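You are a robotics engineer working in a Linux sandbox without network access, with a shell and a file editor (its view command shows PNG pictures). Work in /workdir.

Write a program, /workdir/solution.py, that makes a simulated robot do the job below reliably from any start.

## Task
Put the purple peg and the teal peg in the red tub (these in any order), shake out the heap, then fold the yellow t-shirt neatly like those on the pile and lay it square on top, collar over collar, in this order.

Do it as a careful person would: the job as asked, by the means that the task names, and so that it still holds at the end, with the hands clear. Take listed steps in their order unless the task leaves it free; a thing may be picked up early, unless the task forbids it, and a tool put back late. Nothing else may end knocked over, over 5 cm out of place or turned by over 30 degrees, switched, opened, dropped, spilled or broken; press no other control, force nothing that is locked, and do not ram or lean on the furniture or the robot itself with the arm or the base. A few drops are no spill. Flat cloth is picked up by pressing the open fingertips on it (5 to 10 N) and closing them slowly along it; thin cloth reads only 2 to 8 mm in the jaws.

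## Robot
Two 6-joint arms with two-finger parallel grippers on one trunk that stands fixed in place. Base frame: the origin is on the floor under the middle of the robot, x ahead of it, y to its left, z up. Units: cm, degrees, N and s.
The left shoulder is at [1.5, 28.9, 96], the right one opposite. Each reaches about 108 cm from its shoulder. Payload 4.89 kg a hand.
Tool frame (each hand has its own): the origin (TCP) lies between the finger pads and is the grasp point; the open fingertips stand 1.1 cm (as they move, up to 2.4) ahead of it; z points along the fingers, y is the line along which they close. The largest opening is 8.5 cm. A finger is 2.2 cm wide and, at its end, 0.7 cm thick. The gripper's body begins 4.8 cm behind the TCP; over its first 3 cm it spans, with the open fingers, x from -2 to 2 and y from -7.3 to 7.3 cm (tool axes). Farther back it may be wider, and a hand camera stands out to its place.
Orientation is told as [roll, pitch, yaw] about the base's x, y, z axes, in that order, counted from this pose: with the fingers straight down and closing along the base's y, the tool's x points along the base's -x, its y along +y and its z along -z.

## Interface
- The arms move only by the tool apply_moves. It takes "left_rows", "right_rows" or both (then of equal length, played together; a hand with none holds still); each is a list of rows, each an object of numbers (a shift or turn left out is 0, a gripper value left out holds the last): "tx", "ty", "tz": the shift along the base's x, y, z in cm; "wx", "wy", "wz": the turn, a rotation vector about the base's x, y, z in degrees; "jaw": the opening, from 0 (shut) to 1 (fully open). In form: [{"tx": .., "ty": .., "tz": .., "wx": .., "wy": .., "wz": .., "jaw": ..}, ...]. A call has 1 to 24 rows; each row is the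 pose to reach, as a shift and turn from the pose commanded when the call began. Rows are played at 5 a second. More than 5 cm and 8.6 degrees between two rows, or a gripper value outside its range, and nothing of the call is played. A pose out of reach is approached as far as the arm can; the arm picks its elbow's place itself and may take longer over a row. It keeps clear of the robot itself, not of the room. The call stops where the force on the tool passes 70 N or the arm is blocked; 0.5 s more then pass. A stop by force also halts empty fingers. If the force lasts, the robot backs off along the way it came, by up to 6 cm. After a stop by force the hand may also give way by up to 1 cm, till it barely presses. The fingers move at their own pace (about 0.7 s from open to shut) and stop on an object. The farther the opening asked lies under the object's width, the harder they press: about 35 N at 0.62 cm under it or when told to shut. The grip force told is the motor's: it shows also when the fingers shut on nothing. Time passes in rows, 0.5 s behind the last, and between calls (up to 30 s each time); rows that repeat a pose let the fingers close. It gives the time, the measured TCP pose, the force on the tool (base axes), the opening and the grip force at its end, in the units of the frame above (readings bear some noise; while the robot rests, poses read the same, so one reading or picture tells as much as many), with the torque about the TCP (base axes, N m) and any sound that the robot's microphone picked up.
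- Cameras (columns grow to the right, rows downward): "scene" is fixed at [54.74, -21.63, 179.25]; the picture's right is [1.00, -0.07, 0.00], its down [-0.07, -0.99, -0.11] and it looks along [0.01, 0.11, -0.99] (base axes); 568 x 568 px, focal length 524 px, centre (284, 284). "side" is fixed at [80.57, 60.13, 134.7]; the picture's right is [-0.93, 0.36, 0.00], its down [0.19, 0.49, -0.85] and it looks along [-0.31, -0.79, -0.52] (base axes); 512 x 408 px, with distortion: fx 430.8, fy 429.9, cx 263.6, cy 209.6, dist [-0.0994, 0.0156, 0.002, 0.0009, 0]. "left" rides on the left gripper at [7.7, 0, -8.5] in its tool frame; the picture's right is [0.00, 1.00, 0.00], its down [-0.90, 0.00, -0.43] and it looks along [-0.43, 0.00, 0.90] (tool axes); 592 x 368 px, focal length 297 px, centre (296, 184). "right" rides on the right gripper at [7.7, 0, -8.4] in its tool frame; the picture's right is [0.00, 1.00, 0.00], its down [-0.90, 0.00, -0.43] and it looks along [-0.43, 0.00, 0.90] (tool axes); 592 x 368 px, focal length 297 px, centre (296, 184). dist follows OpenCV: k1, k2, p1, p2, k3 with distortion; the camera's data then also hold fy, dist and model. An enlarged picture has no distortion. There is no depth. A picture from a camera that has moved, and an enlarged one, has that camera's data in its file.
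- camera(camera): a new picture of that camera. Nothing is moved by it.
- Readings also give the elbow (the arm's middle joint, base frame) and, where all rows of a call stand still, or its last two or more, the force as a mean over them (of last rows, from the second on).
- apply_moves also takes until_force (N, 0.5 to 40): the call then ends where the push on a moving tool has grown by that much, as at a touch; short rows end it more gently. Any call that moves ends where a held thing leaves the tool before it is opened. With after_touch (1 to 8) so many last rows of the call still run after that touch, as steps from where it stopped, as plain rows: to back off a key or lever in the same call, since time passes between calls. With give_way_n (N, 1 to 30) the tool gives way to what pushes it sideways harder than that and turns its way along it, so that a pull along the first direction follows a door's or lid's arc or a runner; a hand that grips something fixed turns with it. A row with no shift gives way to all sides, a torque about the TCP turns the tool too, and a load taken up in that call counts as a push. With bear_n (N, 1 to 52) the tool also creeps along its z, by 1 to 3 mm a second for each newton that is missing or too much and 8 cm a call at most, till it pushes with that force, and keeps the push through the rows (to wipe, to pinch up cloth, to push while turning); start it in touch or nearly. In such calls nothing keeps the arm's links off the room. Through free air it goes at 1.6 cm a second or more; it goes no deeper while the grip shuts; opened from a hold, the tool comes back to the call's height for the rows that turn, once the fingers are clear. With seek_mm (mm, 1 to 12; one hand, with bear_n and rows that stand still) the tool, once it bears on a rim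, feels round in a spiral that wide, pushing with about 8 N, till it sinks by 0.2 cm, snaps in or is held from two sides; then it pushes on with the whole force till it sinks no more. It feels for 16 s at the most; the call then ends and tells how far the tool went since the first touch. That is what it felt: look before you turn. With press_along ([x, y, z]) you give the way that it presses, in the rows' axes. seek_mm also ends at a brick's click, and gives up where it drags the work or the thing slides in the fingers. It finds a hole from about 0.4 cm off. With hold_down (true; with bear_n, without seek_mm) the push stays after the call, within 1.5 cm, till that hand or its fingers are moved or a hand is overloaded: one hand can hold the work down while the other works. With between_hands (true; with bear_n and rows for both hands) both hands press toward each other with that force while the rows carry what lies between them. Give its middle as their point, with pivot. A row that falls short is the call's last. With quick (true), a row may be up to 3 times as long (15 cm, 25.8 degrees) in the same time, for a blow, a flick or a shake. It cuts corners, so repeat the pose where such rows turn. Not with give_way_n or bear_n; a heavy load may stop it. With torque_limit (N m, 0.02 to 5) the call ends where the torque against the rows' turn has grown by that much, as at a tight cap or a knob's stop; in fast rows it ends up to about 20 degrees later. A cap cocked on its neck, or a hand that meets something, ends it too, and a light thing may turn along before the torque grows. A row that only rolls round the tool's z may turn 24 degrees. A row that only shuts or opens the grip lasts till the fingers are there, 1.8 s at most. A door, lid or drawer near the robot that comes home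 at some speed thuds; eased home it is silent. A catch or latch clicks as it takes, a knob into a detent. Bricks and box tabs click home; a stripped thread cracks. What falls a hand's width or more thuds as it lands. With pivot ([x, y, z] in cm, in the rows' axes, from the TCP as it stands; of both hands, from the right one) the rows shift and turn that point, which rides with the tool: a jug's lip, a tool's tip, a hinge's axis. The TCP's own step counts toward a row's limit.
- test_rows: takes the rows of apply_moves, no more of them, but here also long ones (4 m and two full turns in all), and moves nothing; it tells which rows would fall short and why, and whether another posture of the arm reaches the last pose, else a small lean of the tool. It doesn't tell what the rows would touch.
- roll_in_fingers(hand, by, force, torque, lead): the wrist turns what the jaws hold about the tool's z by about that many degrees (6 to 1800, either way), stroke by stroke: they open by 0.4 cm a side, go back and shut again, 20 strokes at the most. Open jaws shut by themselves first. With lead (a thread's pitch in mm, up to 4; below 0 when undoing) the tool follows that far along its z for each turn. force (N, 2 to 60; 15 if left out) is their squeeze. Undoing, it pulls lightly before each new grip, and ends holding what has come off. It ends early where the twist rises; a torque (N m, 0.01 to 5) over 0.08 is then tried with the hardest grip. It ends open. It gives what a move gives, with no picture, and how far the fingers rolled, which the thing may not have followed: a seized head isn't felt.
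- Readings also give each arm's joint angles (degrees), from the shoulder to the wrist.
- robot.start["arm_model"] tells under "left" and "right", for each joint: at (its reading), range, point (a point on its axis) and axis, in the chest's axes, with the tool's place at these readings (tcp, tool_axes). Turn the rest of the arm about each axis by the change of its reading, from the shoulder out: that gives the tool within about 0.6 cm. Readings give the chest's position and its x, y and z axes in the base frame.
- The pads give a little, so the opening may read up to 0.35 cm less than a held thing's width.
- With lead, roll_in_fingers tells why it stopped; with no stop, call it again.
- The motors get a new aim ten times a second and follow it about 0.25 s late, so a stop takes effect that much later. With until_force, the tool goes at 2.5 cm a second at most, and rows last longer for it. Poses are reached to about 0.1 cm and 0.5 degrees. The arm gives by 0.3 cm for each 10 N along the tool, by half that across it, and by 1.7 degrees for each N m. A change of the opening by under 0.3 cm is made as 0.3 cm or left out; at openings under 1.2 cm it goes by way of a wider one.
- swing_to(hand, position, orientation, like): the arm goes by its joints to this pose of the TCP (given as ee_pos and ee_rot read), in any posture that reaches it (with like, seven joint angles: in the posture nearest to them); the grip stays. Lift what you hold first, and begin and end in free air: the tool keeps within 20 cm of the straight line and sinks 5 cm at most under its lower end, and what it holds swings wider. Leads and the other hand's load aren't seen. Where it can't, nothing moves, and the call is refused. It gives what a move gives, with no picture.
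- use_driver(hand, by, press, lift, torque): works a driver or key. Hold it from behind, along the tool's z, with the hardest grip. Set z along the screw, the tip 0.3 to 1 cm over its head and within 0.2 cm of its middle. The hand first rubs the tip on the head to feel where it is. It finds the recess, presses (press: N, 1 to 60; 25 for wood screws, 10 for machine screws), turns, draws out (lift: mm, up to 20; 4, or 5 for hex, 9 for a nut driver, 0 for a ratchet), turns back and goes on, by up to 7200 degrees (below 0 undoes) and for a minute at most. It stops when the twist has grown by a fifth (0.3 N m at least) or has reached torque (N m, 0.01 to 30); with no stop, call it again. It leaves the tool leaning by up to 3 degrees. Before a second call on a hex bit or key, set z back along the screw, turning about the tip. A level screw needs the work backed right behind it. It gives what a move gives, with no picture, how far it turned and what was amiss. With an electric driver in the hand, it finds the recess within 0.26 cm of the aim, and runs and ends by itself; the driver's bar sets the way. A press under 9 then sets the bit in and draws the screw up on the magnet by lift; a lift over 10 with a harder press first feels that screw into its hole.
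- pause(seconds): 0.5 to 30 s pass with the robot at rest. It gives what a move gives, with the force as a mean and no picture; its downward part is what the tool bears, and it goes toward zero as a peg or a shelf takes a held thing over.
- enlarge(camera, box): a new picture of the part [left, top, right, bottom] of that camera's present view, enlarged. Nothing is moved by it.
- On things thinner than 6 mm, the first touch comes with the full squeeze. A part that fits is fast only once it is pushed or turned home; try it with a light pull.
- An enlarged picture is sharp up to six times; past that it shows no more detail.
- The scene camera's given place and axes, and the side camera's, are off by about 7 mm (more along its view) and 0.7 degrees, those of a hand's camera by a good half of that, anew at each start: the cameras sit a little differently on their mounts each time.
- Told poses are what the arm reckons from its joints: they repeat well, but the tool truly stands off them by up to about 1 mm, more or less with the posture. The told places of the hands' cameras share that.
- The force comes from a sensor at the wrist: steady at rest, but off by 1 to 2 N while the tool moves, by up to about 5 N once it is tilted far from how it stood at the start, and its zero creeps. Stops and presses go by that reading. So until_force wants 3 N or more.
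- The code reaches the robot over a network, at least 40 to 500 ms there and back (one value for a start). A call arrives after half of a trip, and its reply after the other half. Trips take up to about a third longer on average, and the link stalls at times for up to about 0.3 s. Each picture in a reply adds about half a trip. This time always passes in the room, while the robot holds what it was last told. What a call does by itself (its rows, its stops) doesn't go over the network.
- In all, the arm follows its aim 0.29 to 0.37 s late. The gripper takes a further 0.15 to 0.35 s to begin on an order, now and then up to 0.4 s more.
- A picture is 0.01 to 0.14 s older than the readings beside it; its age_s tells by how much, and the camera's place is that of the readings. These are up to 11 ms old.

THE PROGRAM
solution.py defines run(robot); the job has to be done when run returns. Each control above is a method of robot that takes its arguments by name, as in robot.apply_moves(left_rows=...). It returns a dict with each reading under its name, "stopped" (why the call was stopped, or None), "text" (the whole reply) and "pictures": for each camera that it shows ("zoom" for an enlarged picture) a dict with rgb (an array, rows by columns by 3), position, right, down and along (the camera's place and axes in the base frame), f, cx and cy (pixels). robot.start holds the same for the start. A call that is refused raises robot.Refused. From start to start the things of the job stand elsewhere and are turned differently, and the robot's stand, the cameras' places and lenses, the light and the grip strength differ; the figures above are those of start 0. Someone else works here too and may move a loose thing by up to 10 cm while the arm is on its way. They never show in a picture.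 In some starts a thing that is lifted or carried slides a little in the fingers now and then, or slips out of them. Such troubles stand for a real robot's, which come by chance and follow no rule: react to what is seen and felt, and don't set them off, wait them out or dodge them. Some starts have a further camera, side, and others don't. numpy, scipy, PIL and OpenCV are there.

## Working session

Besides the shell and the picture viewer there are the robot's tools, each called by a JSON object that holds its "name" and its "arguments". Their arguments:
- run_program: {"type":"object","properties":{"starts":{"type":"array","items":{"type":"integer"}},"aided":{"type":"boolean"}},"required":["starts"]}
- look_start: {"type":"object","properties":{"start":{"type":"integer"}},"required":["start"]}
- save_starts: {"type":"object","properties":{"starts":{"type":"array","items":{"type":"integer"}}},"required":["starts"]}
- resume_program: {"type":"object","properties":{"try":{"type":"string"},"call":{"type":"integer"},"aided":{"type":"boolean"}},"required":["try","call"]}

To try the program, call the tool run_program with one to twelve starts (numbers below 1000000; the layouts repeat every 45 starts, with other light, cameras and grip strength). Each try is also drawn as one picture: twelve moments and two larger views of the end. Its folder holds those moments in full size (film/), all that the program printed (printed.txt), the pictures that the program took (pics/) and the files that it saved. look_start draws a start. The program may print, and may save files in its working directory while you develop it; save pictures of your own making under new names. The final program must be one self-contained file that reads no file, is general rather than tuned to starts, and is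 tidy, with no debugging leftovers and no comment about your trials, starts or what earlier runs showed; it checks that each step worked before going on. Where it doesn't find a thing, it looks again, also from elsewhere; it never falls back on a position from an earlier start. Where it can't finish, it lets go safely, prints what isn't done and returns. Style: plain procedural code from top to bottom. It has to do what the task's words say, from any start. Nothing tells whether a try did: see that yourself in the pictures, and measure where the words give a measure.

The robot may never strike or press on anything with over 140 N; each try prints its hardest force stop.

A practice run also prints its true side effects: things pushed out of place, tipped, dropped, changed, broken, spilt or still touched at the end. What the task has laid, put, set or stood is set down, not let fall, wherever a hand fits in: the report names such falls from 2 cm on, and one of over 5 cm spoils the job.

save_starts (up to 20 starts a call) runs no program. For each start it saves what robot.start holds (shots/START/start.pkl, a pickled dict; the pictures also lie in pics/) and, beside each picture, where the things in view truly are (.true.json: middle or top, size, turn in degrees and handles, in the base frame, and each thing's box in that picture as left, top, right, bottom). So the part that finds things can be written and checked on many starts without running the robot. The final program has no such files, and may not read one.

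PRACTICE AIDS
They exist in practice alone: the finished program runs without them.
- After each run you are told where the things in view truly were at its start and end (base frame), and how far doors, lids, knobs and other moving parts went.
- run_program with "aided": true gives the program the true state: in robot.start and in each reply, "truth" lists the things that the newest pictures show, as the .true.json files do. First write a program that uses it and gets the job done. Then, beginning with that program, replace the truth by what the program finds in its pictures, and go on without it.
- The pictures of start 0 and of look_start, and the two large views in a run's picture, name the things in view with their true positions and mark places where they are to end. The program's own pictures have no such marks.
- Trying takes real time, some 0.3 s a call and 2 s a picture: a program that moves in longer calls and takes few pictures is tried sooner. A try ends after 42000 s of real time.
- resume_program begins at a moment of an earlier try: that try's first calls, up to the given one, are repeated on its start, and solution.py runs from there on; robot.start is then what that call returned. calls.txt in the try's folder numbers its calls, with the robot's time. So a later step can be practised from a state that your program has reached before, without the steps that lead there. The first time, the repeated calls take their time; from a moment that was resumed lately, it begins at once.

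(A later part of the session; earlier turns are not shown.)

```bash
cd /workdir; ls; ls src src/p bak; wc -l src/p/*.py src/dev.py; cat build.sh; du -sh runs
```

```text
bak
build.sh
chain.py
col.py
fit2.py
fitcol.py
layouts.pkl
lib.py
mk.sh
mock.py
mock0.py
mockall.sh
mont.py
ortho.py
pics
runs
score.py
shots
solution.py
src
start0
sub.py
tab.py
view.py
bak:
p_014
p_015

src:
dev.py
e1.py
e2.py
e3.py
e4.py
p
v11.py
v12.py
v13.py
v14.py
v15.py
v16.py
v8.py
xlib.py

src/p:
1_head.py
2_arm.py
3_see.py
4_pegs.py
5_cloth.py
  165 src/p/1_head.py
  247 src/p/2_arm.py
  264 src/p/3_see.py
  116 src/p/4_pegs.py
  525 src/p/5_cloth.py
   72 src/dev.py
 1389 total
#!/bin/bash
# build.sh dev [variants.py] | final
cd /workdir
if [ "$1" = final ]; then cat src/p/*.py | grep -v '#dev$' > solution.py
else (cat src/p/*.py src/dev.py; if [ -n "$2" ]; then cat "$2"; else echo 'VARIANTS = {}'; fi) > solution.py; fi
python3 -c "import ast;ast.parse(open('/workdir/solution.py').read())"; wc -l solution.py
2.1G	runs
```

```bash
cd /workdir; cat src/p/1_head.py src/p/2_arm.py
```

```text
"""Put two pegs in a tub, then shake out a t-shirt, fold it and lay it on a pile.

Units are cm, degrees and N, in the robot's base frame. The pose of a hand is the
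vector [x, y, z, yaw, lean_x, lean_y, opening]: where its shut fingertips are, its
roll about the fingers, which way and how far the fingers lean from straight down,
and the gap between the jaws.
"""
import cv2
import numpy as np
from scipy import ndimage
from scipy.spatial.transform import Rotation

HANDS = ("left", "right")
SIDE = {"left": 1, "right": -1}
FULL_OPENING = 8.5
FINGER_LENGTH = 2.4          # from the TCP to the shut fingertips
FINGERS_DOWN = np.diag([-1.0, 1.0, -1.0])

# The arms: the foot of each, the link lengths, and how far the wrist may be from the foot.
ARM_FOOT = {"left": np.array([6.0, 42.0, 96.0]), "right": np.array([6.0, -42.0, 96.0])}
UPPER_ARM, FOREARM, WRIST_OFFSET, WRIST_LINK, TOOL_LENGTH = 42.5, 39.2, 13.4, 10.0, 26.6
MAX_STRETCH = 80.4
MAX_ROLL = 165.0
MAX_REACH = 105.5            # of the fingertips, near the table

# Balls that cover an arm. Each row: the share of the upper arm and of the forearm, then cm
# inward, along the wrist link, and along the tool's z, x and y, and last the radius.
BALLS = np.array(
    [[share, 0, 13.8, 0, 0, 0, 0, 9.5] for share in (0.5, 0.75, 1)]
    + [[1, 0, 1, 0, 0, 0, 0, 9.0]]
    + [[1, share, 1, 0, 0, 0, 0, 5.5] for share in (0.25, 0.45, 0.65, 0.85)]
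    + [[1, 1, inward, 0, 0, 0, 0, 4.5] for inward in (-1, 6)]
    + [[1, 1, 13.4, link, 0, 0, 0, 5.7] for link in (-3, 1, 5)]
    + [[1, 1, 13.4, 10, along, 0, 0, 4.5] for along in (-3, 0.5, 4, 8, 12, 15.5)]
    + [[1, 1, 13.4, 10, 15.7, 7.7, 0, 3.3]]
    + [[1, 1, 13.4, 10, 18.8, 0, jaw, 2.7] for jaw in (-1, 1)]
    + [[1, 1, 13.4, 10, 24.4, 0, jaw, 1.0] for jaw in (-0.75, 0.75)])
LOW_BALLS = slice(6, None)   # those that can come near the table

# The map of the table top, indexed by x and y.
CELL = 0.25
MAP_CORNER = np.array([20.0, -85.0])
MAP = np.stack(np.meshgrid(np.arange(480), np.arange(600), indexing="ij"), -1) * CELL + MAP_CORNER

CRUISE = 15.0                # height over the table at which empty hands cross it
RIM_OVERHANG = 1.5           # how far the rim of a tall thing may stand out over its foot
ELBOW_ROOM = 5.5             # and how far a pinching hand wants to be from that rim
HELD_WIDTH = 0.08            # shut jaws that read more than this hold something
THICKEST_CLOTH = 1.9         # and cloth reads less than this

HEAP_OPENING = 5.5
EDGE_OPENING = 4.2
FOLD_OPENING = 5.0
EDGE_CLEARANCE = 1.5         # how far outside a cloth's edge the outer finger comes down
EDGE_BITE = EDGE_OPENING - EDGE_CLEARANCE
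EDGE_FOLLOW = 0.7
SLEEVE_DROP = 28.0           # how far the shirt hangs down from its sleeves
HEM_DROP = 39.5              # and from its hem
SWING_REACH = 36.0           # how far past the hem's place the hands swing
FOLD_ARCH = 0.8
FOLD_LEAN = 12.0
WIDTH_MARGIN = -0.1
TAPER = 1.5
COLLAR_SHIFT = 1.5
LENGTH_MARGIN = 1.0
FLIP_DRAG = 3.0
FLIP_LEAN = 15.0
CORNER_PITCH = 32.0
DRAG_PITCH = 16.0
DRAG_REACH = 107.0
DRAG_CENTRE = 2.5
LOOK_DISTANCE = 17.0
SWERVE_GAIN = 0.0
SWERVE_ZERO = 0.0
DRAG_LIFT = 7.0
DRAG_DESCENT = 1.6
PILE_ROUNDING = 0.7
TOLERANCE = 2.5
DRAG_SPREAD = 8.0            # the mean distance of a folded shirt's friction from its middle

state = {}


class Mishap(Exception):
    """A step went wrong in a way that a new attempt may mend."""


class Missed(Mishap):
    """A pinch failed and left the shirt much as it lay."""


class GiveUp(Exception):
    """The job cannot be finished."""


# ---------------------------------------------------------------- plane geometry

def heading(angle):
    return np.array([np.cos(np.radians(angle)), np.sin(np.radians(angle))])


def angle_of(vector):
    return np.degrees(np.arctan2(vector[1], vector[0]))


def left_of(vector):
    return np.array([-vector[1], vector[0]])


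def axes_of(axis):
    """The rows that turn (ahead, to the left) along this axis into x and y."""
    return np.array([axis, left_of(axis)])


def unit(vector):
    return vector / (np.linalg.norm(vector, axis=-1, keepdims=True) + 1e-9)


def wrap(angle, period=360.0):
    return (angle + period / 2) % period - period / 2


def cells(mask):
    return MAP[mask]


def map_value(layer, points):
    index = np.rint((np.asarray(points)[..., :2] - MAP_CORNER) / CELL).astype(int)
    return layer[np.clip(index[..., 0], 0, layer.shape[0] - 1), np.clip(index[..., 1], 0, layer.shape[1] - 1)]


def farthest(points, direction):
    """The middle of the few points that lie farthest in this direction."""
    if not len(points):
        raise Mishap("the shirt does not lie as expected")
    along = points @ direction
    return points[along > along.max() - 0.35].mean(0)


def rectangle(points):
    """The smallest rectangle round the points: middle, long axis, length and width."""
    middle, (first, second), angle = cv2.minAreaRect(points.astype(np.float32))
    axis = heading(angle if first >= second else angle + 90)
    return {"middle": np.array(middle), "axis": axis, "length": max(first, second), "width": min(first, second)}


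def outline(points, outward, stations):
    """How far the points reach outward at each station along the direction to its left."""
    along, across = points @ outward, points @ left_of(outward)
    return np.array([along[abs(across - station) < 0.5].max(initial=-1e3) for station in stations])


def edge_line(points, outward, one_end, other_end):
    """The straight edge on the outward side, between two points: a point of it and its normal."""
    stations = np.linspace(one_end @ left_of(outward), other_end @ left_of(outward), 33)
    reach = outline(points, outward, stations)
    along = stations - stations[16]
    slope = np.median((reach[16:] - reach[:17]) / (along[16:] - along[:17]))
    offset = np.median(reach - slope * along)
    on_line = abs(reach - offset - slope * along) < 0.5
    if on_line.sum() > 12:
        slope, offset = np.polyfit(along[on_line], reach[on_line], 1)
    return offset * outward + stations[16] * left_of(outward), unit(outward - slope * left_of(outward))


# ---------------------------------------------------------------- the arms

def pose(place, height, yaw, lean=(0, 0), opening=0.0):
    """A pose at a height over the table."""
    return np.array([place[0], place[1], state["table"] + height, yaw, lean[0], lean[1], opening], float)


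def shifted(start, by=(0, 0), up=0.0, opening=None):
    moved = start + np.array([by[0], by[1], up, 0, 0, 0, 0])
    if opening is not None:
        moved[6] = opening
    return moved


def tool_axes(poses):
    zero = np.zeros(len(poses))
    lean = Rotation.from_rotvec(np.radians(np.column_stack([poses[:, 5], -poses[:, 4], zero])))
    roll = Rotation.from_rotvec(np.radians(np.column_stack([zero, zero, poses[:, 3]])))
    return (lean * roll).as_matrix() @ FINGERS_DOWN


def finger_shortening(opening):
    """How far the fingertips draw back as the jaws open."""
    return 5.7 - np.sqrt(5.7 ** 2 - (opening / 2 - 0.5) ** 2)


def turned_pose(tips, turn, near_yaw, opening):
    """The pose of a hand that is turned so from pointing straight down."""
    fingers = turn.apply([0, 0, -1])
    lean = unit(fingers[:2]) * np.degrees(np.arccos(np.clip(-fingers[2], -1, 1)))
    roll = Rotation.from_rotvec(np.radians([lean[1], -lean[0], 0])).inv() * turn
    return np.array([*tips, near_yaw + wrap(np.degrees(roll.as_rotvec()[2]) - near_yaw), *lean, opening])


def measured_pose(hand, near_yaw):
    reply = state["reply"]
    turn = Rotation.from_euler("xyz", reply[hand + "_ee_rot"], degrees=True)
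    tips = reply[hand + "_ee_pos"] + turn.apply([0, 0, -FINGER_LENGTH])
    return turned_pose(tips, turn, near_yaw, min(reply[hand + "_width"], FULL_OPENING))


def arm_balls(hand, poses):
    """For each pose: the middles of the balls that cover the arm, and by how many cm it is
    out of reach or too near the table and the things on it."""
    axes = tool_axes(poses)
    fingers = axes[:, :, 2]
    flange = poses[:, :3] - TOOL_LENGTH * fingers - ARM_FOOT[hand]
    distance = np.maximum(np.hypot(flange[:, 0], flange[:, 1]), WRIST_OFFSET)
    bearing = np.arctan2(flange[:, 1], flange[:, 0]) + SIDE[hand] * np.arcsin(WRIST_OFFSET / distance)
    normal = np.column_stack([-np.sin(bearing), np.cos(bearing), 0 * bearing])
    inward = -SIDE[hand] * normal
    link = unit(np.cross(fingers, normal))
    wrist = flange - WRIST_LINK * link - WRIST_OFFSET * inward
    stretch = np.linalg.norm(wrist, axis=1, keepdims=True)
    along = (UPPER_ARM ** 2 - FOREARM ** 2 + stretch ** 2) / (2 * stretch)
    elbow = unit(wrist) * along + np.cross(unit(wrist), normal) * np.sqrt(np.maximum(UPPER_ARM ** 2 - along ** 2, 0))
    knuckle = axes[:, :, 1] * (2.0 + 0.32 * poses[:, 6:])
    parts = np.stack([elbow, wrist - elbow, inward, link, fingers, axes[:, :, 0], knuckle], 1)
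    balls = ARM_FOOT[hand] + BALLS[:, :7] @ parts

    roll = np.arctan2((axes[:, :, 1] * link).sum(1), (axes[:, :, 1] * np.cross(link, fingers)).sum(1))
    strain = np.maximum(stretch[:, 0] - MAX_STRETCH, 0) * 3 + np.maximum(np.degrees(abs(roll)) - MAX_ROLL, 0)
    low = balls[:, LOW_BALLS]
    gap = np.full(low.shape[:2], 99.0)
    for height, distances in state["obstacles"]:
        above = np.maximum(low[..., 2] - state["table"] - height, 0)
        gap = np.minimum(gap, np.hypot(np.maximum(map_value(distances, low), 0), above))
    return balls, strain + np.maximum(BALLS[LOW_BALLS, 7] + 0.6 - gap, 0).max(1)


def within_reach(hand, places, radius=MAX_REACH):
    """The places, drawn toward the arm's foot where they lie too far from it."""
    offsets = places - ARM_FOOT[hand][:2]
    return ARM_FOOT[hand][:2] + offsets * np.minimum(radius / np.linalg.norm(offsets, axis=-1, keepdims=True), 1)


def overlap(balls, other_balls):
    """By how many cm the two arms come too near each other."""
    gaps = np.linalg.norm(balls[:, :, None] - other_balls[:, None], axis=-1) - BALLS[:, 7, None] - BALLS[:, 7]
    return np.maximum(-gaps.min((1, 2)), 0)


def choose(options):
    """From each hand's (poses, costs), the cheapest poses that are in reach and clear."""
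    wanted = list(options)
    options = {hand: options.get(hand, (state[hand][None], np.zeros(1))) for hand in HANDS}
    balls, costs, strains, best = {}, {}, {}, {}
    for hand, (poses, cost) in options.items():
        balls[hand], strains[hand] = arm_balls(hand, poses)
        costs[hand] = cost + 40 * strains[hand]
        best[hand] = costs[hand].argmin()
    for weight in (0.3, 1, 4, 30):
        if not overlap(*[balls[hand][best[hand]][None] for hand in HANDS])[0]:
            break
        for hand, other in (HANDS, HANDS[::-1]):
            few = np.argsort(costs[hand])[:250]
            best[hand] = few[(costs[hand][few] + weight * overlap(balls[hand][few], balls[other][best[other]][None])).argmin()]
    tight(options, balls, strains, best)  #dev
    return {hand: options[hand][0][best[hand]] for hand in wanted}


def leaning(wish, before=None):
    """Options for choose: the wished pose with any lean, the nearer the wish and the pose before the cheaper."""
    steps = np.arange(-70, 71, 5.0)
    poses = np.tile(wish, (len(steps) ** 2, 1))
    poses[:, 4:6] += np.stack(np.meshgrid(steps, steps), -1).reshape(-1, 2)
    poses = poses[np.hypot(poses[:, 4], poses[:, 5]) <= 75]
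    cost = ((poses[:, 4:6] - wish[4:6]) ** 2).sum(1) / 400
    if before is not None:
        cost += ((poses[:, 4:6] - before[4:6]) ** 2).sum(1) / 600
    return poses, cost


def pitched(place, yaws, opening, lean=(0, 0)):
    """Options for choose: poses with both fingertips on the table, the nearer the wished lean the cheaper."""
    poses = np.array([pose(place + 0.6 * np.sin(np.radians(2 * pitch)) * heading(yaw), 1.1 * abs(np.sin(np.radians(pitch))),
                           yaw, pitch * heading(yaw), opening) for yaw in yaws for pitch in range(-44, 61, 4)])
    return poses, ((poses[:, 4:6] - lean) ** 2).sum(1) / 400 + (wrap(poses[:, 3] - yaws[0], 180) / 15) ** 2


def with_leans(wishes):
    """A run of wished poses, each given the lean that keeps it in reach and clear."""
    goals, before = [], state
    for wish in wishes:
        before = choose({hand: leaning(wish[hand], before.get(hand)) for hand in wish})
        goals.append(before)
    return goals


def tcp_and_turn(poses):
    axes = tool_axes(poses)
    return poses[:, :3] - FINGER_LENGTH * axes[:, :, 2], Rotation.from_matrix(axes)


def rows_through(goals, pace=4.5):
    """Each hand's poses, one for each row, on straight legs through the goals."""
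    now = {hand: state[hand] for hand in HANDS if any(hand in goal for goal in goals)}
    rows = {hand: [] for hand in now}
    for goal in goals:
        count = 1
        for hand in goal:
            places, turns = tcp_and_turn(np.linspace(now[hand], goal[hand], 9))
            step = np.linalg.norm(np.diff(places, axis=0), axis=1).max() / pace
            turn = np.degrees((turns[1:] * turns[:-1].inv()).magnitude()).max() / 8.2
            count = max(count, int(np.ceil(8 * max(step, turn))))
        for hand in now:
            leg = np.linspace(now[hand], goal.get(hand, now[hand]), count + 1)[1:]
            leg[:, 6] = leg[-1, 6]
            rows[hand] += list(leg)
            now[hand] = leg[-1]
    return {hand: np.array(poses) for hand, poses in rows.items()}


def play(rows, **options):
    """Plays the rows. Returns why they ended early, or None."""
    for first in range(0, len(next(iter(rows.values()))), 24):
        arguments = {}
        for hand in rows:
            poses = np.vstack([state[hand], rows[hand][first:first + 24]])
            places, turns = tcp_and_turn(poses)
            steps = np.hstack([places[1:] - places[0], np.degrees((turns[1:] * turns[0].inv()).as_rotvec())])
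            arguments[hand + "_rows"] = [dict(zip(("tx", "ty", "tz", "wx", "wy", "wz"), step)) for step in steps.tolist()]
            for row, was, opening in zip(arguments[hand + "_rows"], poses[:, 6], poses[1:, 6]):
                if opening != was:
                    row["jaw"] = float(opening / FULL_OPENING)
            state[hand] = poses[-1]
        reply = state["reply"] = state["robot"].apply_moves(**arguments, **options)
        brief(reply, len(poses) - 1, options)  #dev
        reached = {hand: measured_pose(hand, state[hand][3]) for hand in rows}
        trouble = reply["stopped"]
        if not trouble and any(np.linalg.norm(reached[hand][:3] - state[hand][:3]) > 1.5 for hand in rows):
            trouble = "a hand fell short of its goal"
        if trouble:
            for hand in rows:
                gripping = state[hand][6] < 1.4 and reached[hand][6] < 2.4
                state[hand] = shifted(reached[hand], opening=state[hand][6] if gripping else None)
            return trouble
    return None


def move(*goals, pace=4.5):
    trouble = play(rows_through(goals, pace))
    if trouble:
        raise Mishap(trouble)


def tightness(rows):
    """The worst want of reach or room along the rows, in cm."""
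    shapes = [arm_balls(hand, rows.get(hand, state[hand][None])) for hand in HANDS]
    return (overlap(shapes[0][0], shapes[1][0]) + shapes[0][1] + shapes[1][1]).max()


def parked(hand):
    return np.array([52, 36 * SIDE[hand], state["table"] + 38, 0, 0, 0, state[hand][6]])


def raised(poses):
    """The poses lifted to the height at which hands cross the table."""
    return choose({hand: leaning(shifted(low, up=max(state["table"] + CRUISE - low[2], 0))) for hand, low in poses.items()})


def travel(goal):
    """Takes hands up, across the table and down to the goal, by a way that keeps the arms apart."""
    start, above = raised({hand: state[hand] for hand in goal}), raised(goal)
    ways = [[above]]
    for hand in goal:
        aside = shifted(start[hand], (0, 12 * SIDE[hand]))
        ways += [[{hand: above[hand]}, above], [{hand: aside}, above], [{**above, hand: parked(hand)}, above]]
    ways.append([{hand: parked(hand) for hand in goal}, above])
    ways = [distinct([start, *way, goal]) for way in ways]
    if ways[0]:
        move(*min(ways, key=lambda way: round(tightness(rows_through(way)), 1) + 0.01 * len(way)))


def distinct(goals):
    """The goals without those that change nothing."""
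    now, kept = {hand: state[hand] for hand in HANDS}, []
    for goal in goals:
        if any(abs(goal[hand] - now[hand]).max() > 0.01 for hand in goal):
            kept.append(goal)
            now.update(goal)
    return kept


def feel(above, depth):
    """Lowers the shut right hand from a pose until it touches. Returns the height of what it touched."""
    travel({"left": parked("left"), "right": above})
    if not play(rows_through([{"right": shifted(above, up=-depth)}], 2.0), until_force=4):
        raise GiveUp("nothing was felt where a top was seen")
    touched = state["right"][2] - 0.7 * np.sin(np.radians(np.hypot(*above[4:6])))
    move({"right": above})
    return touched


def holds(hand):
    return state[hand][6] < 1.4 and state["reply"][hand + "_width"] > HELD_WIDTH


def hold_cloth(hands):
    return all(holds(hand) and state["reply"][hand + "_width"] < THICKEST_CLOTH for hand in hands)


def check_grip(hands):
    if not hold_cloth(hands):
        raise Mishap("the cloth slipped out of the fingers")
```

```bash
cd /workdir; cp -r src/p bak/p_016; cat src/p/3_see.py src/p/4_pegs.py
```

```text
# ---------------------------------------------------------------- seeing

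def tints(rgb):
    """Redness, yellowness and brightness of each pixel, as logarithms relative to the table's wood."""
    level = np.log(cv2.GaussianBlur(rgb.astype(np.float32), (0, 0), 0.7) + 6)
    tint = np.dstack([level[..., 0] - level[..., 1], level[..., 1] - level[..., 2], level[..., 1]])
    wood = (abs(tint[..., 0] - 0.2) < 0.15) & (abs(tint[..., 1] - 0.35) < 0.16) & (tint[..., 2] > 4.6)
    if wood.mean() < 0.01:
        return tint - np.float32([0.17, 0.32, 5.15])
    wood &= tint[..., 1] > np.percentile(tint[wood][:, 1], 80) - 0.08
    return tint - np.median(tint[wood], 0)


def coloured(tint, colour):
    red, yellow, bright = np.moveaxis(tint, -1, 0)
    if colour == "wood":
        return (abs(red) < 0.16) & (yellow > -0.115) & (yellow < 0.25) & (bright > -0.9)
    if colour == "yellow":
        return (abs(red) < 0.25) & (yellow >= np.clip(0.15 - 0.4 * bright, 0.15, 0.25)) & (bright > -1.8)
    if colour == "red":
        return (red > 0.36) & (yellow > -0.4) & (bright > -2.2)
    if colour == "purple":
        return (red > 0.0) & (yellow < -0.62) & (bright > -1.8)
    if colour == "teal":
        return (red < -0.68) & (yellow > -0.48) & (bright > -1.0)
    if colour == "blue":
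        return (red < -0.28) & (yellow < -0.42) & (bright > -1.3)
    return (abs(red) < 0.3) & (yellow < -0.15) & (bright > -0.3)


def photograph(hand):
    """A picture from a hand's camera, with its tints. The part that the fingers may hide is blanked."""
    picture = dict(state["robot"].camera(camera=hand)["pictures"][hand])
    keep(hand, picture)  #dev
    picture["tint"] = tints(picture["rgb"])
    rows, columns = np.indices(picture["rgb"].shape[:2])
    between_fingers = (state["reply"][hand + "_width"] / 2 - 1.0) / 10.8
    low = (rows - picture["cy"]) / picture["f"] > 0.13
    picture["tint"][low & (abs(columns - picture["cx"]) / picture["f"] > between_fingers)] = np.nan
    return picture


def from_above(picture, height, every=1):
    """The picture's tints on the map, for things at this height over the table. Unseen cells are NaN."""
    places = MAP[::every, ::every]
    rays = np.dstack([places, np.full(places.shape[:2], state["table"] + height)]) - picture["position"]
    right, down, depth = np.moveaxis(rays @ np.column_stack([picture[axis] for axis in ("right", "down", "along")]), -1, 0)
    scale = picture["f"] / np.maximum(depth, 1e-3)
    columns, rows = np.clip(picture["cx"] + right * scale, -9, 9999), np.clip(picture["cy"] + down * scale, -9, 9999)
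    return cv2.remap(picture["tint"], columns.astype(np.float32), rows.astype(np.float32), cv2.INTER_LINEAR,
                     borderValue=(np.nan,) * 3)


def blurred(layer, radius):
    return cv2.GaussianBlur(layer.astype(np.float32), (0, 0), radius / CELL)


def agreed(views, colour, share=0.5):
    """The cells that have the colour in this share of the views that show them."""
    votes = blurred(sum(coloured(view, colour) for view in views), 0.35)
    return votes > share * blurred(sum(np.isfinite(view[..., 0]) for view in views), 0.35) + 1e-3


def distance_from(mask):
    return cv2.distanceTransform((~mask).astype(np.uint8), cv2.DIST_L2, 5) * CELL


def closed(mask, radius):
    """The mask with its gaps of this radius filled."""
    return distance_from(distance_from(mask) > radius) > radius


def patches(mask, least_area):
    """The mask's connected patches with their holes filled, largest first."""
    contours = cv2.findContours(mask.astype(np.uint8), cv2.RETR_EXTERNAL, cv2.CHAIN_APPROX_SIMPLE)[0]
    contours = [contour for contour in contours if cv2.contourArea(contour) * CELL ** 2 >= least_area]
    return [cv2.drawContours(np.zeros(mask.shape, np.uint8), [contour], 0, 1, -1) > 0
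            for contour in sorted(contours, key=cv2.contourArea, reverse=True)]


def hull(mask):
    corners = cv2.convexHull(cv2.findNonZero(mask.astype(np.uint8)))
    return cv2.fillConvexPoly(np.zeros(mask.shape, np.uint8), corners, 1) > 0


def viewpoints(place, height, direction, slant=25):
    """Options for choose: poses whose camera, at this height, looks at the place along a direction."""
    poses = []
    slants = np.arange(slant, 56, 3.0)
    for each in slants:
        view = pose(place - height * np.tan(np.radians(each)) * heading(direction), height, direction,
                    (each - 16) * heading(direction), FULL_OPENING)
        view[:3] -= tool_axes(view[None])[0] @ [7.7, 0, -8.5 - FINGER_LENGTH]
        poses.append(view)
    return np.array(poses), (slants - slant) / 10


def look(place, height=58):
    """Pictures of the place from both hands."""
    travel(choose({hand: viewpoints(place, height, -33 * SIDE[hand]) for hand in HANDS}))
    return [photograph(hand) for hand in HANDS]


def map_table(pictures):
    """Notes the table top, the room that is free for cloth, and the things that the hands must clear."""
    views = [from_above(picture, 0) for picture in pictures]
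    free = np.any([blurred(coloured(view, "wood") | coloured(view, "yellow"), 0.6) > 0.5 for view in views], 0)
    for shirt in patches(agreed(views, "yellow", 0.3), 60):
        free |= hull(shirt) & (distance_from(shirt) < 3)
    for tub in patches(agreed([from_above(picture, 2.8) for picture in pictures], "red", 0.3), 40):
        free &= ~tub
    largest = patches(free, 500)
    if not largest:
        raise Mishap("the table is not in view")
    state["top"] = hull(largest[0])
    state["room"] = distance_from(~free) - distance_from(free)
    unseen = np.all([np.isnan(view[..., 0]) for view in views], 0)
    things = ~free & (distance_from(unseen | ~state["top"]) > 1.5)
    low = distance_from(agreed(views, "red", 0.3)) < 2.5
    middling = distance_from(agreed(views, "blue", 0.3)) < 6
    state["obstacles"] = [(0.0, distance_from(state["top"]))]
    for height, part in ((3.2, things & low), (4.5, things & middling)):
        found = patches(part, 40)
        if found:
            state["obstacles"].append((height, distance_from(np.any(found, 0))))
    state["elbow room"] = np.full(free.shape, 99.0)
    for tall in patches(things & ~low & ~middling, 40):
        box = rectangle(cells(tall))
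        beyond = abs((MAP - box["middle"]) @ axes_of(box["axis"]).T) - [box["length"] / 2, box["width"] / 2]
        rim = (beyond.max(-1) < RIM_OVERHANG) & (distance_from(tall) < 5)
        state["elbow room"] = np.minimum(state["elbow room"], distance_from(rim))
    state["obstacles"].append((9.0, state["elbow room"]))


def survey():
    """Finds the table, its height by sight and then by touch, and returns the middle of the work."""
    state["table"] = min(state[hand][2] for hand in HANDS) - 28
    travel({hand: np.array([46, 20 * SIDE[hand] - 4, 128, -15 * SIDE[hand], 5, -2 * SIDE[hand], FULL_OPENING])
            for hand in HANDS})
    pictures = [photograph(hand) for hand in HANDS]
    heights, mismatch = np.arange(-22, 22, 0.5), []
    for height in heights:
        first, second = [from_above(picture, height, 3) for picture in pictures]
        both = np.isfinite(first[..., 0] + second[..., 0])
        differ = sum(coloured(first, colour) != coloured(second, colour) for colour in ("wood", "red", "purple", "teal"))
        mismatch.append(differ[both].mean() if both.any() else 9)
    state["table"] += heights[ndimage.gaussian_filter1d(np.array(mismatch), 1.5).argmin()]
    note("table by sight", state["table"])  #dev
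    map_table(pictures)

    bare = np.all([~coloured(from_above(picture, 0), "yellow") for picture in pictures], 0) & (state["room"] > 0)
    ease = np.minimum(distance_from(~bare), 8) - 0.05 * np.linalg.norm(MAP - [65, -10], axis=-1)
    spot = MAP.reshape(-1, 2)[ease.argmax()]
    state["table"] = feel(pose(spot, 4, 0), 9)
    note("table by touch", state["table"], spot)  #dev
    map_table(pictures)
    return pictures


def find_shirt(pictures, height, share=0.5):
    """The shirt's cells on the map and the views that they were taken from."""
    views = [from_above(picture, height) for picture in pictures]
    found = patches(closed(agreed(views, "yellow", share), 0.8), 60)
    if not found:
        raise Mishap("the shirt is not in view")
    state["shirt"] = cells(found[0]).mean(0)
    return found[0], views


def find_folded(pictures, height):
    """The folded shirt's cells, with those of its print, which may lie along its edge."""
    shirt, views = find_shirt(pictures, height)
    away = distance_from(hull(shirt))
    votes = 0
    for view in views:
        painted = coloured(view, "white") & (view[..., 2] > -0.1) & (state["elbow room"] > 2) & (away < 6)
        cloth = (away < 11) & (blurred(coloured(view, "yellow") | painted, 0.2) > 0.5)
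        votes += sum(patches(closed(cloth, 1.8), 60)[:1])
    return patches(blurred(votes + 0.1 * shirt, 0.5) > len(views) / 2, 60)[0]


def print_area(shirt, views, colours):
    """How many square cm of the shirt show these colours of its print."""
    inside = (distance_from(~hull(shirt)) > 0.8) & (state["elbow room"] > 3)
    return sum((agreed(views, colour, 0.4) & inside).sum() for colour in colours) * CELL ** 2


def measure_shirt(shirt, axis):
    """The frame of a shirt, spread or folded, whose collar lies along about this axis: the middle of its
    lower edge, its axis, the body's width and length, and how far it reaches out to either side."""
    points = cells(shirt)
    low, high = np.percentile(points @ axis, (1, 99))
    high = min(low + 19, high - 3.5)
    edges = [edge_line(points, side * left_of(axis), (low + 2.5) * axis, high * axis) for side in (1, -1)]
    left = unit(edges[0][1] - edges[1][1])
    axis = -left_of(left)
    middle = (edges[0][0] + edges[1][0]) / 2
    width = (edges[0][0] - edges[1][0]) @ left
    origin = middle - np.median(outline(points - middle, -axis, np.linspace(-0.4, 0.4, 9) * width)) * axis
    length = np.sort(outline(points - origin, axis, np.arange(-8, 9, 2)))[-3]
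    return {"origin": origin, "axis": axis, "width": width, "length": length, "middle": origin + length / 2 * axis,
            "sides": [((points - origin) @ (side * left)).max() for side in (1, -1)], "area": len(points) * CELL ** 2}


def find_pile(pictures):
    for picture in pictures:
        found = patches(coloured(from_above(picture, 3), "blue") & (distance_from(state["top"]) < 3), 60)
        if found:
            return {"middle": cells(found[0]).mean(0), "height": 4.0}
    return None


def pile_pictures():
    """Pictures of the pile from two sides."""
    place, pictures = state["pile"]["middle"], []
    for direction in (-42, 42):
        direction += angle_of(place - ARM_FOOT["right"][:2])
        travel({"left": parked("left"), **choose({"right": viewpoints(place, 40, direction)})})
        pictures.append(photograph("right"))
    return pictures


def collar_end(pictures, folded, height):
    """The direction, along the rectangle of a folded shirt, of the end at which its collar shows."""
    brightness = np.nanmean([from_above(picture, height)[..., 2] for picture in pictures] + [MAP[..., 0] * 0], 0)
    detail = abs(blurred(brightness, 0.25) - blurred(brightness, 0.8))
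    along = (MAP - folded["middle"]) @ folded["axis"]
    central = abs((MAP - folded["middle"]) @ left_of(folded["axis"])) < 5.5
    ahead, behind = [detail[central & (abs(end * along - folded["length"] / 2 + 4.7) < 2.3)].mean() for end in (1, -1)]
    note("collar detail", round(ahead, 4), round(behind, 4))  #dev
    return folded["axis"] * (1 if ahead > behind else -1)


def measure_pile(pictures, height):
    """The frame of the pile's top shirt."""
    views = [from_above(picture, height - 1.0) for picture in pictures]
    found = patches(agreed(views, "blue", 0.6) & (distance_from(state["top"]) < 5), 150)
    if not found:
        raise Mishap("the pile is not in view")
    axis = collar_end(pictures, rectangle(cells(found[0])), height - 0.5)
    return {**measure_shirt(found[0], axis), "height": height}


def locate_pile():
    """Looks at the pile until it is found where it was expected. Returns the last pictures."""
    for _ in range(3):
        pictures = pile_pictures()
        before, state["pile"] = state["pile"], measure_pile(pictures, state["pile"]["height"])
        note("pile", state["pile"]); snap("pile")  #dev
        if np.linalg.norm(state["pile"]["middle"] - before["middle"]) < 5:
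            break
    return pictures


def study_pile(pictures):
    """Finds the pile, feels its height and measures its top shirt."""
    state["pile"] = search(find_pile, pictures, "pile")
    pictures = locate_pile()
    spot = state["pile"]["middle"] - 3 * unit(state["pile"]["middle"] - ARM_FOOT["right"][:2])
    height = feel(choose({"right": leaning(pose(spot, 11, 90))})["right"], 10) - state["table"]
    state["pile"] = measure_pile(pictures, height)
    note("pile felt", state["pile"])  #dev


# ---------------------------------------------------------------- the pegs

def find_thing(pictures, colour, height, lengths, widths):
    """The rectangle of a thing of this colour and size on the table, or None."""
    for picture in pictures:
        view = from_above(picture, height)
        mask = coloured(view, colour) & (distance_from(state["top"]) < lengths[0] / 2)
        for shirt in patches(coloured(view, "yellow"), 60):
            mask &= ~hull(shirt)
        for patch in patches(closed(mask, 0.5), 3):
            thing = rectangle(cells(patch))
            whole = np.isfinite(view[distance_from(patch) < 0.8]).all()
            if whole and lengths[0] < thing["length"] < lengths[1] and widths[0] < thing["width"] < widths[1]:
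                return thing
    return None


def find_peg(pictures, colour):
    return find_thing(pictures, colour, 1.0, (6, 11.5), (0.8, 4.5))


def find_tub(pictures):
    return find_thing(pictures, "red", 2.6, (12, 19), (6.5, 13))


def search(finder, pictures, name):
    """What the finder makes of the pictures; failing that, of new ones from all over the table."""
    thing = finder(pictures)
    top = cells(state["top"])
    near = top[np.linalg.norm(top, axis=1) < 105].mean(0)
    for offset in ((0, 0), (-15, 0), (0, -22), (0, 22), (12, -10)):
        if thing is not None:
            break
        thing = finder(look(near + offset, 52))
    if thing is None:
        raise GiveUp("the %s was not found" % name)
    return thing


def in_tub(peg, tub):
    offset = peg["middle"] - tub["middle"]
    return (abs(offset @ tub["axis"]) < tub["length"] / 2 - 2.5
            and abs(offset @ left_of(tub["axis"])) < tub["width"] / 2 - 0.8)


def nearer_hand(place):
    return min(HANDS, key=lambda hand: np.linalg.norm(place - ARM_FOOT[hand][:2]))


def home_in(hand, thing, finder, height, opening):
    """Hovers over a thing and looks again until it is found right below the hand."""
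    other = HANDS[1 - HANDS.index(hand)]
    for _ in range(4):
        wish = pose(thing["middle"], height, wrap(angle_of(thing["axis"]), 180), opening=opening)
        travel({other: parked(other), **choose({hand: leaning(wish)})})
        seen = finder([photograph(hand)])
        if seen is None:
            travel(choose({hand: leaning(pose(thing["middle"] - [8, 0], 32, 0, opening=opening))}))
            seen = finder([photograph(hand)])
            if seen is None:
                break
        elif np.linalg.norm(seen["middle"] - thing["middle"]) < 2.5:
            return seen
        thing = seen
    raise Mishap("a thing is no longer where it was seen")


def put_peg_in_tub(colour, peg, tub, corner):
    hand = nearer_hand(peg["middle"])
    peg = home_in(hand, peg, lambda pictures: find_peg(pictures, colour), 9, 5.5)
    note(colour, peg); snap("peg")  #dev
    yaw = state[hand][3] + wrap(angle_of(peg["axis"]) - state[hand][3], 180)
    grasp = shifted(choose({hand: pitched(peg["middle"], [yaw], 5.5)})[hand], up=0.3)
    move({hand: shifted(grasp, up=2.5)})
    if play(rows_through([{hand: grasp}], 1.0), until_force=8):
        raise Mishap("the fingers came down on something")
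    move({hand: shifted(grasp, opening=1.3)})
    move({hand: shifted(state[hand], up=8)})
    if not 1.4 < state["reply"][hand + "_width"] < 2.4:
        raise Mishap("the peg is not in the fingers")

    tub = home_in(hand, tub, find_tub, 19, 1.3)
    note("tub", tub); snap("tub")  #dev
    axis = tub["axis"] * np.sign(tub["axis"] @ heading(state[hand][3]))
    spot = tub["middle"] + corner * (1.5 * left_of(axis) + 1.8 * axis)
    over = pose(spot, 4.5, state[hand][3] + wrap(angle_of(axis) - state[hand][3]), opening=1.3)
    move({hand: over})
    play(rows_through([{hand: shifted(over, up=-3.8)}], 1.0), until_force=5)
    if state[hand][2] - state["table"] > 3.0:
        raise Mishap("the peg does not go into the tub")
    move({hand: shifted(state[hand], opening=2.6)})
    move({hand: shifted(over, up=14.5, opening=2.6)})
    return [photograph(hand)]


def put_pegs_in_tub(pictures):
    tub = search(find_tub, pictures, "red tub")
    pegs = {colour: search(lambda new: find_peg(new, colour), pictures, colour + " peg") for colour in ("purple", "teal")}
    for _ in range(6):
        outside = [colour for colour in pegs if not in_tub(pegs[colour], tub)]
        if not outside:
            return
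        for colour in outside:
            try:
                put_peg_in_tub(colour, pegs[colour], tub, 1 if colour == "purple" else -1)
            except Mishap as mishap:
                note("MISHAP", mishap)  #dev
                let_go()
                break
        pictures = look(np.mean([tub["middle"]] * 2 + [peg["middle"] for peg in pegs.values()], 0), 52)
        tub = search(find_tub, pictures, "red tub")
        pegs = {colour: search(lambda new: find_peg(new, colour), pictures, colour + " peg") for colour in pegs}
        note("pegs", [in_tub(peg, tub) for peg in pegs.values()]); snap("pegs")  #dev
    raise GiveUp("a peg would not go into the tub")
```

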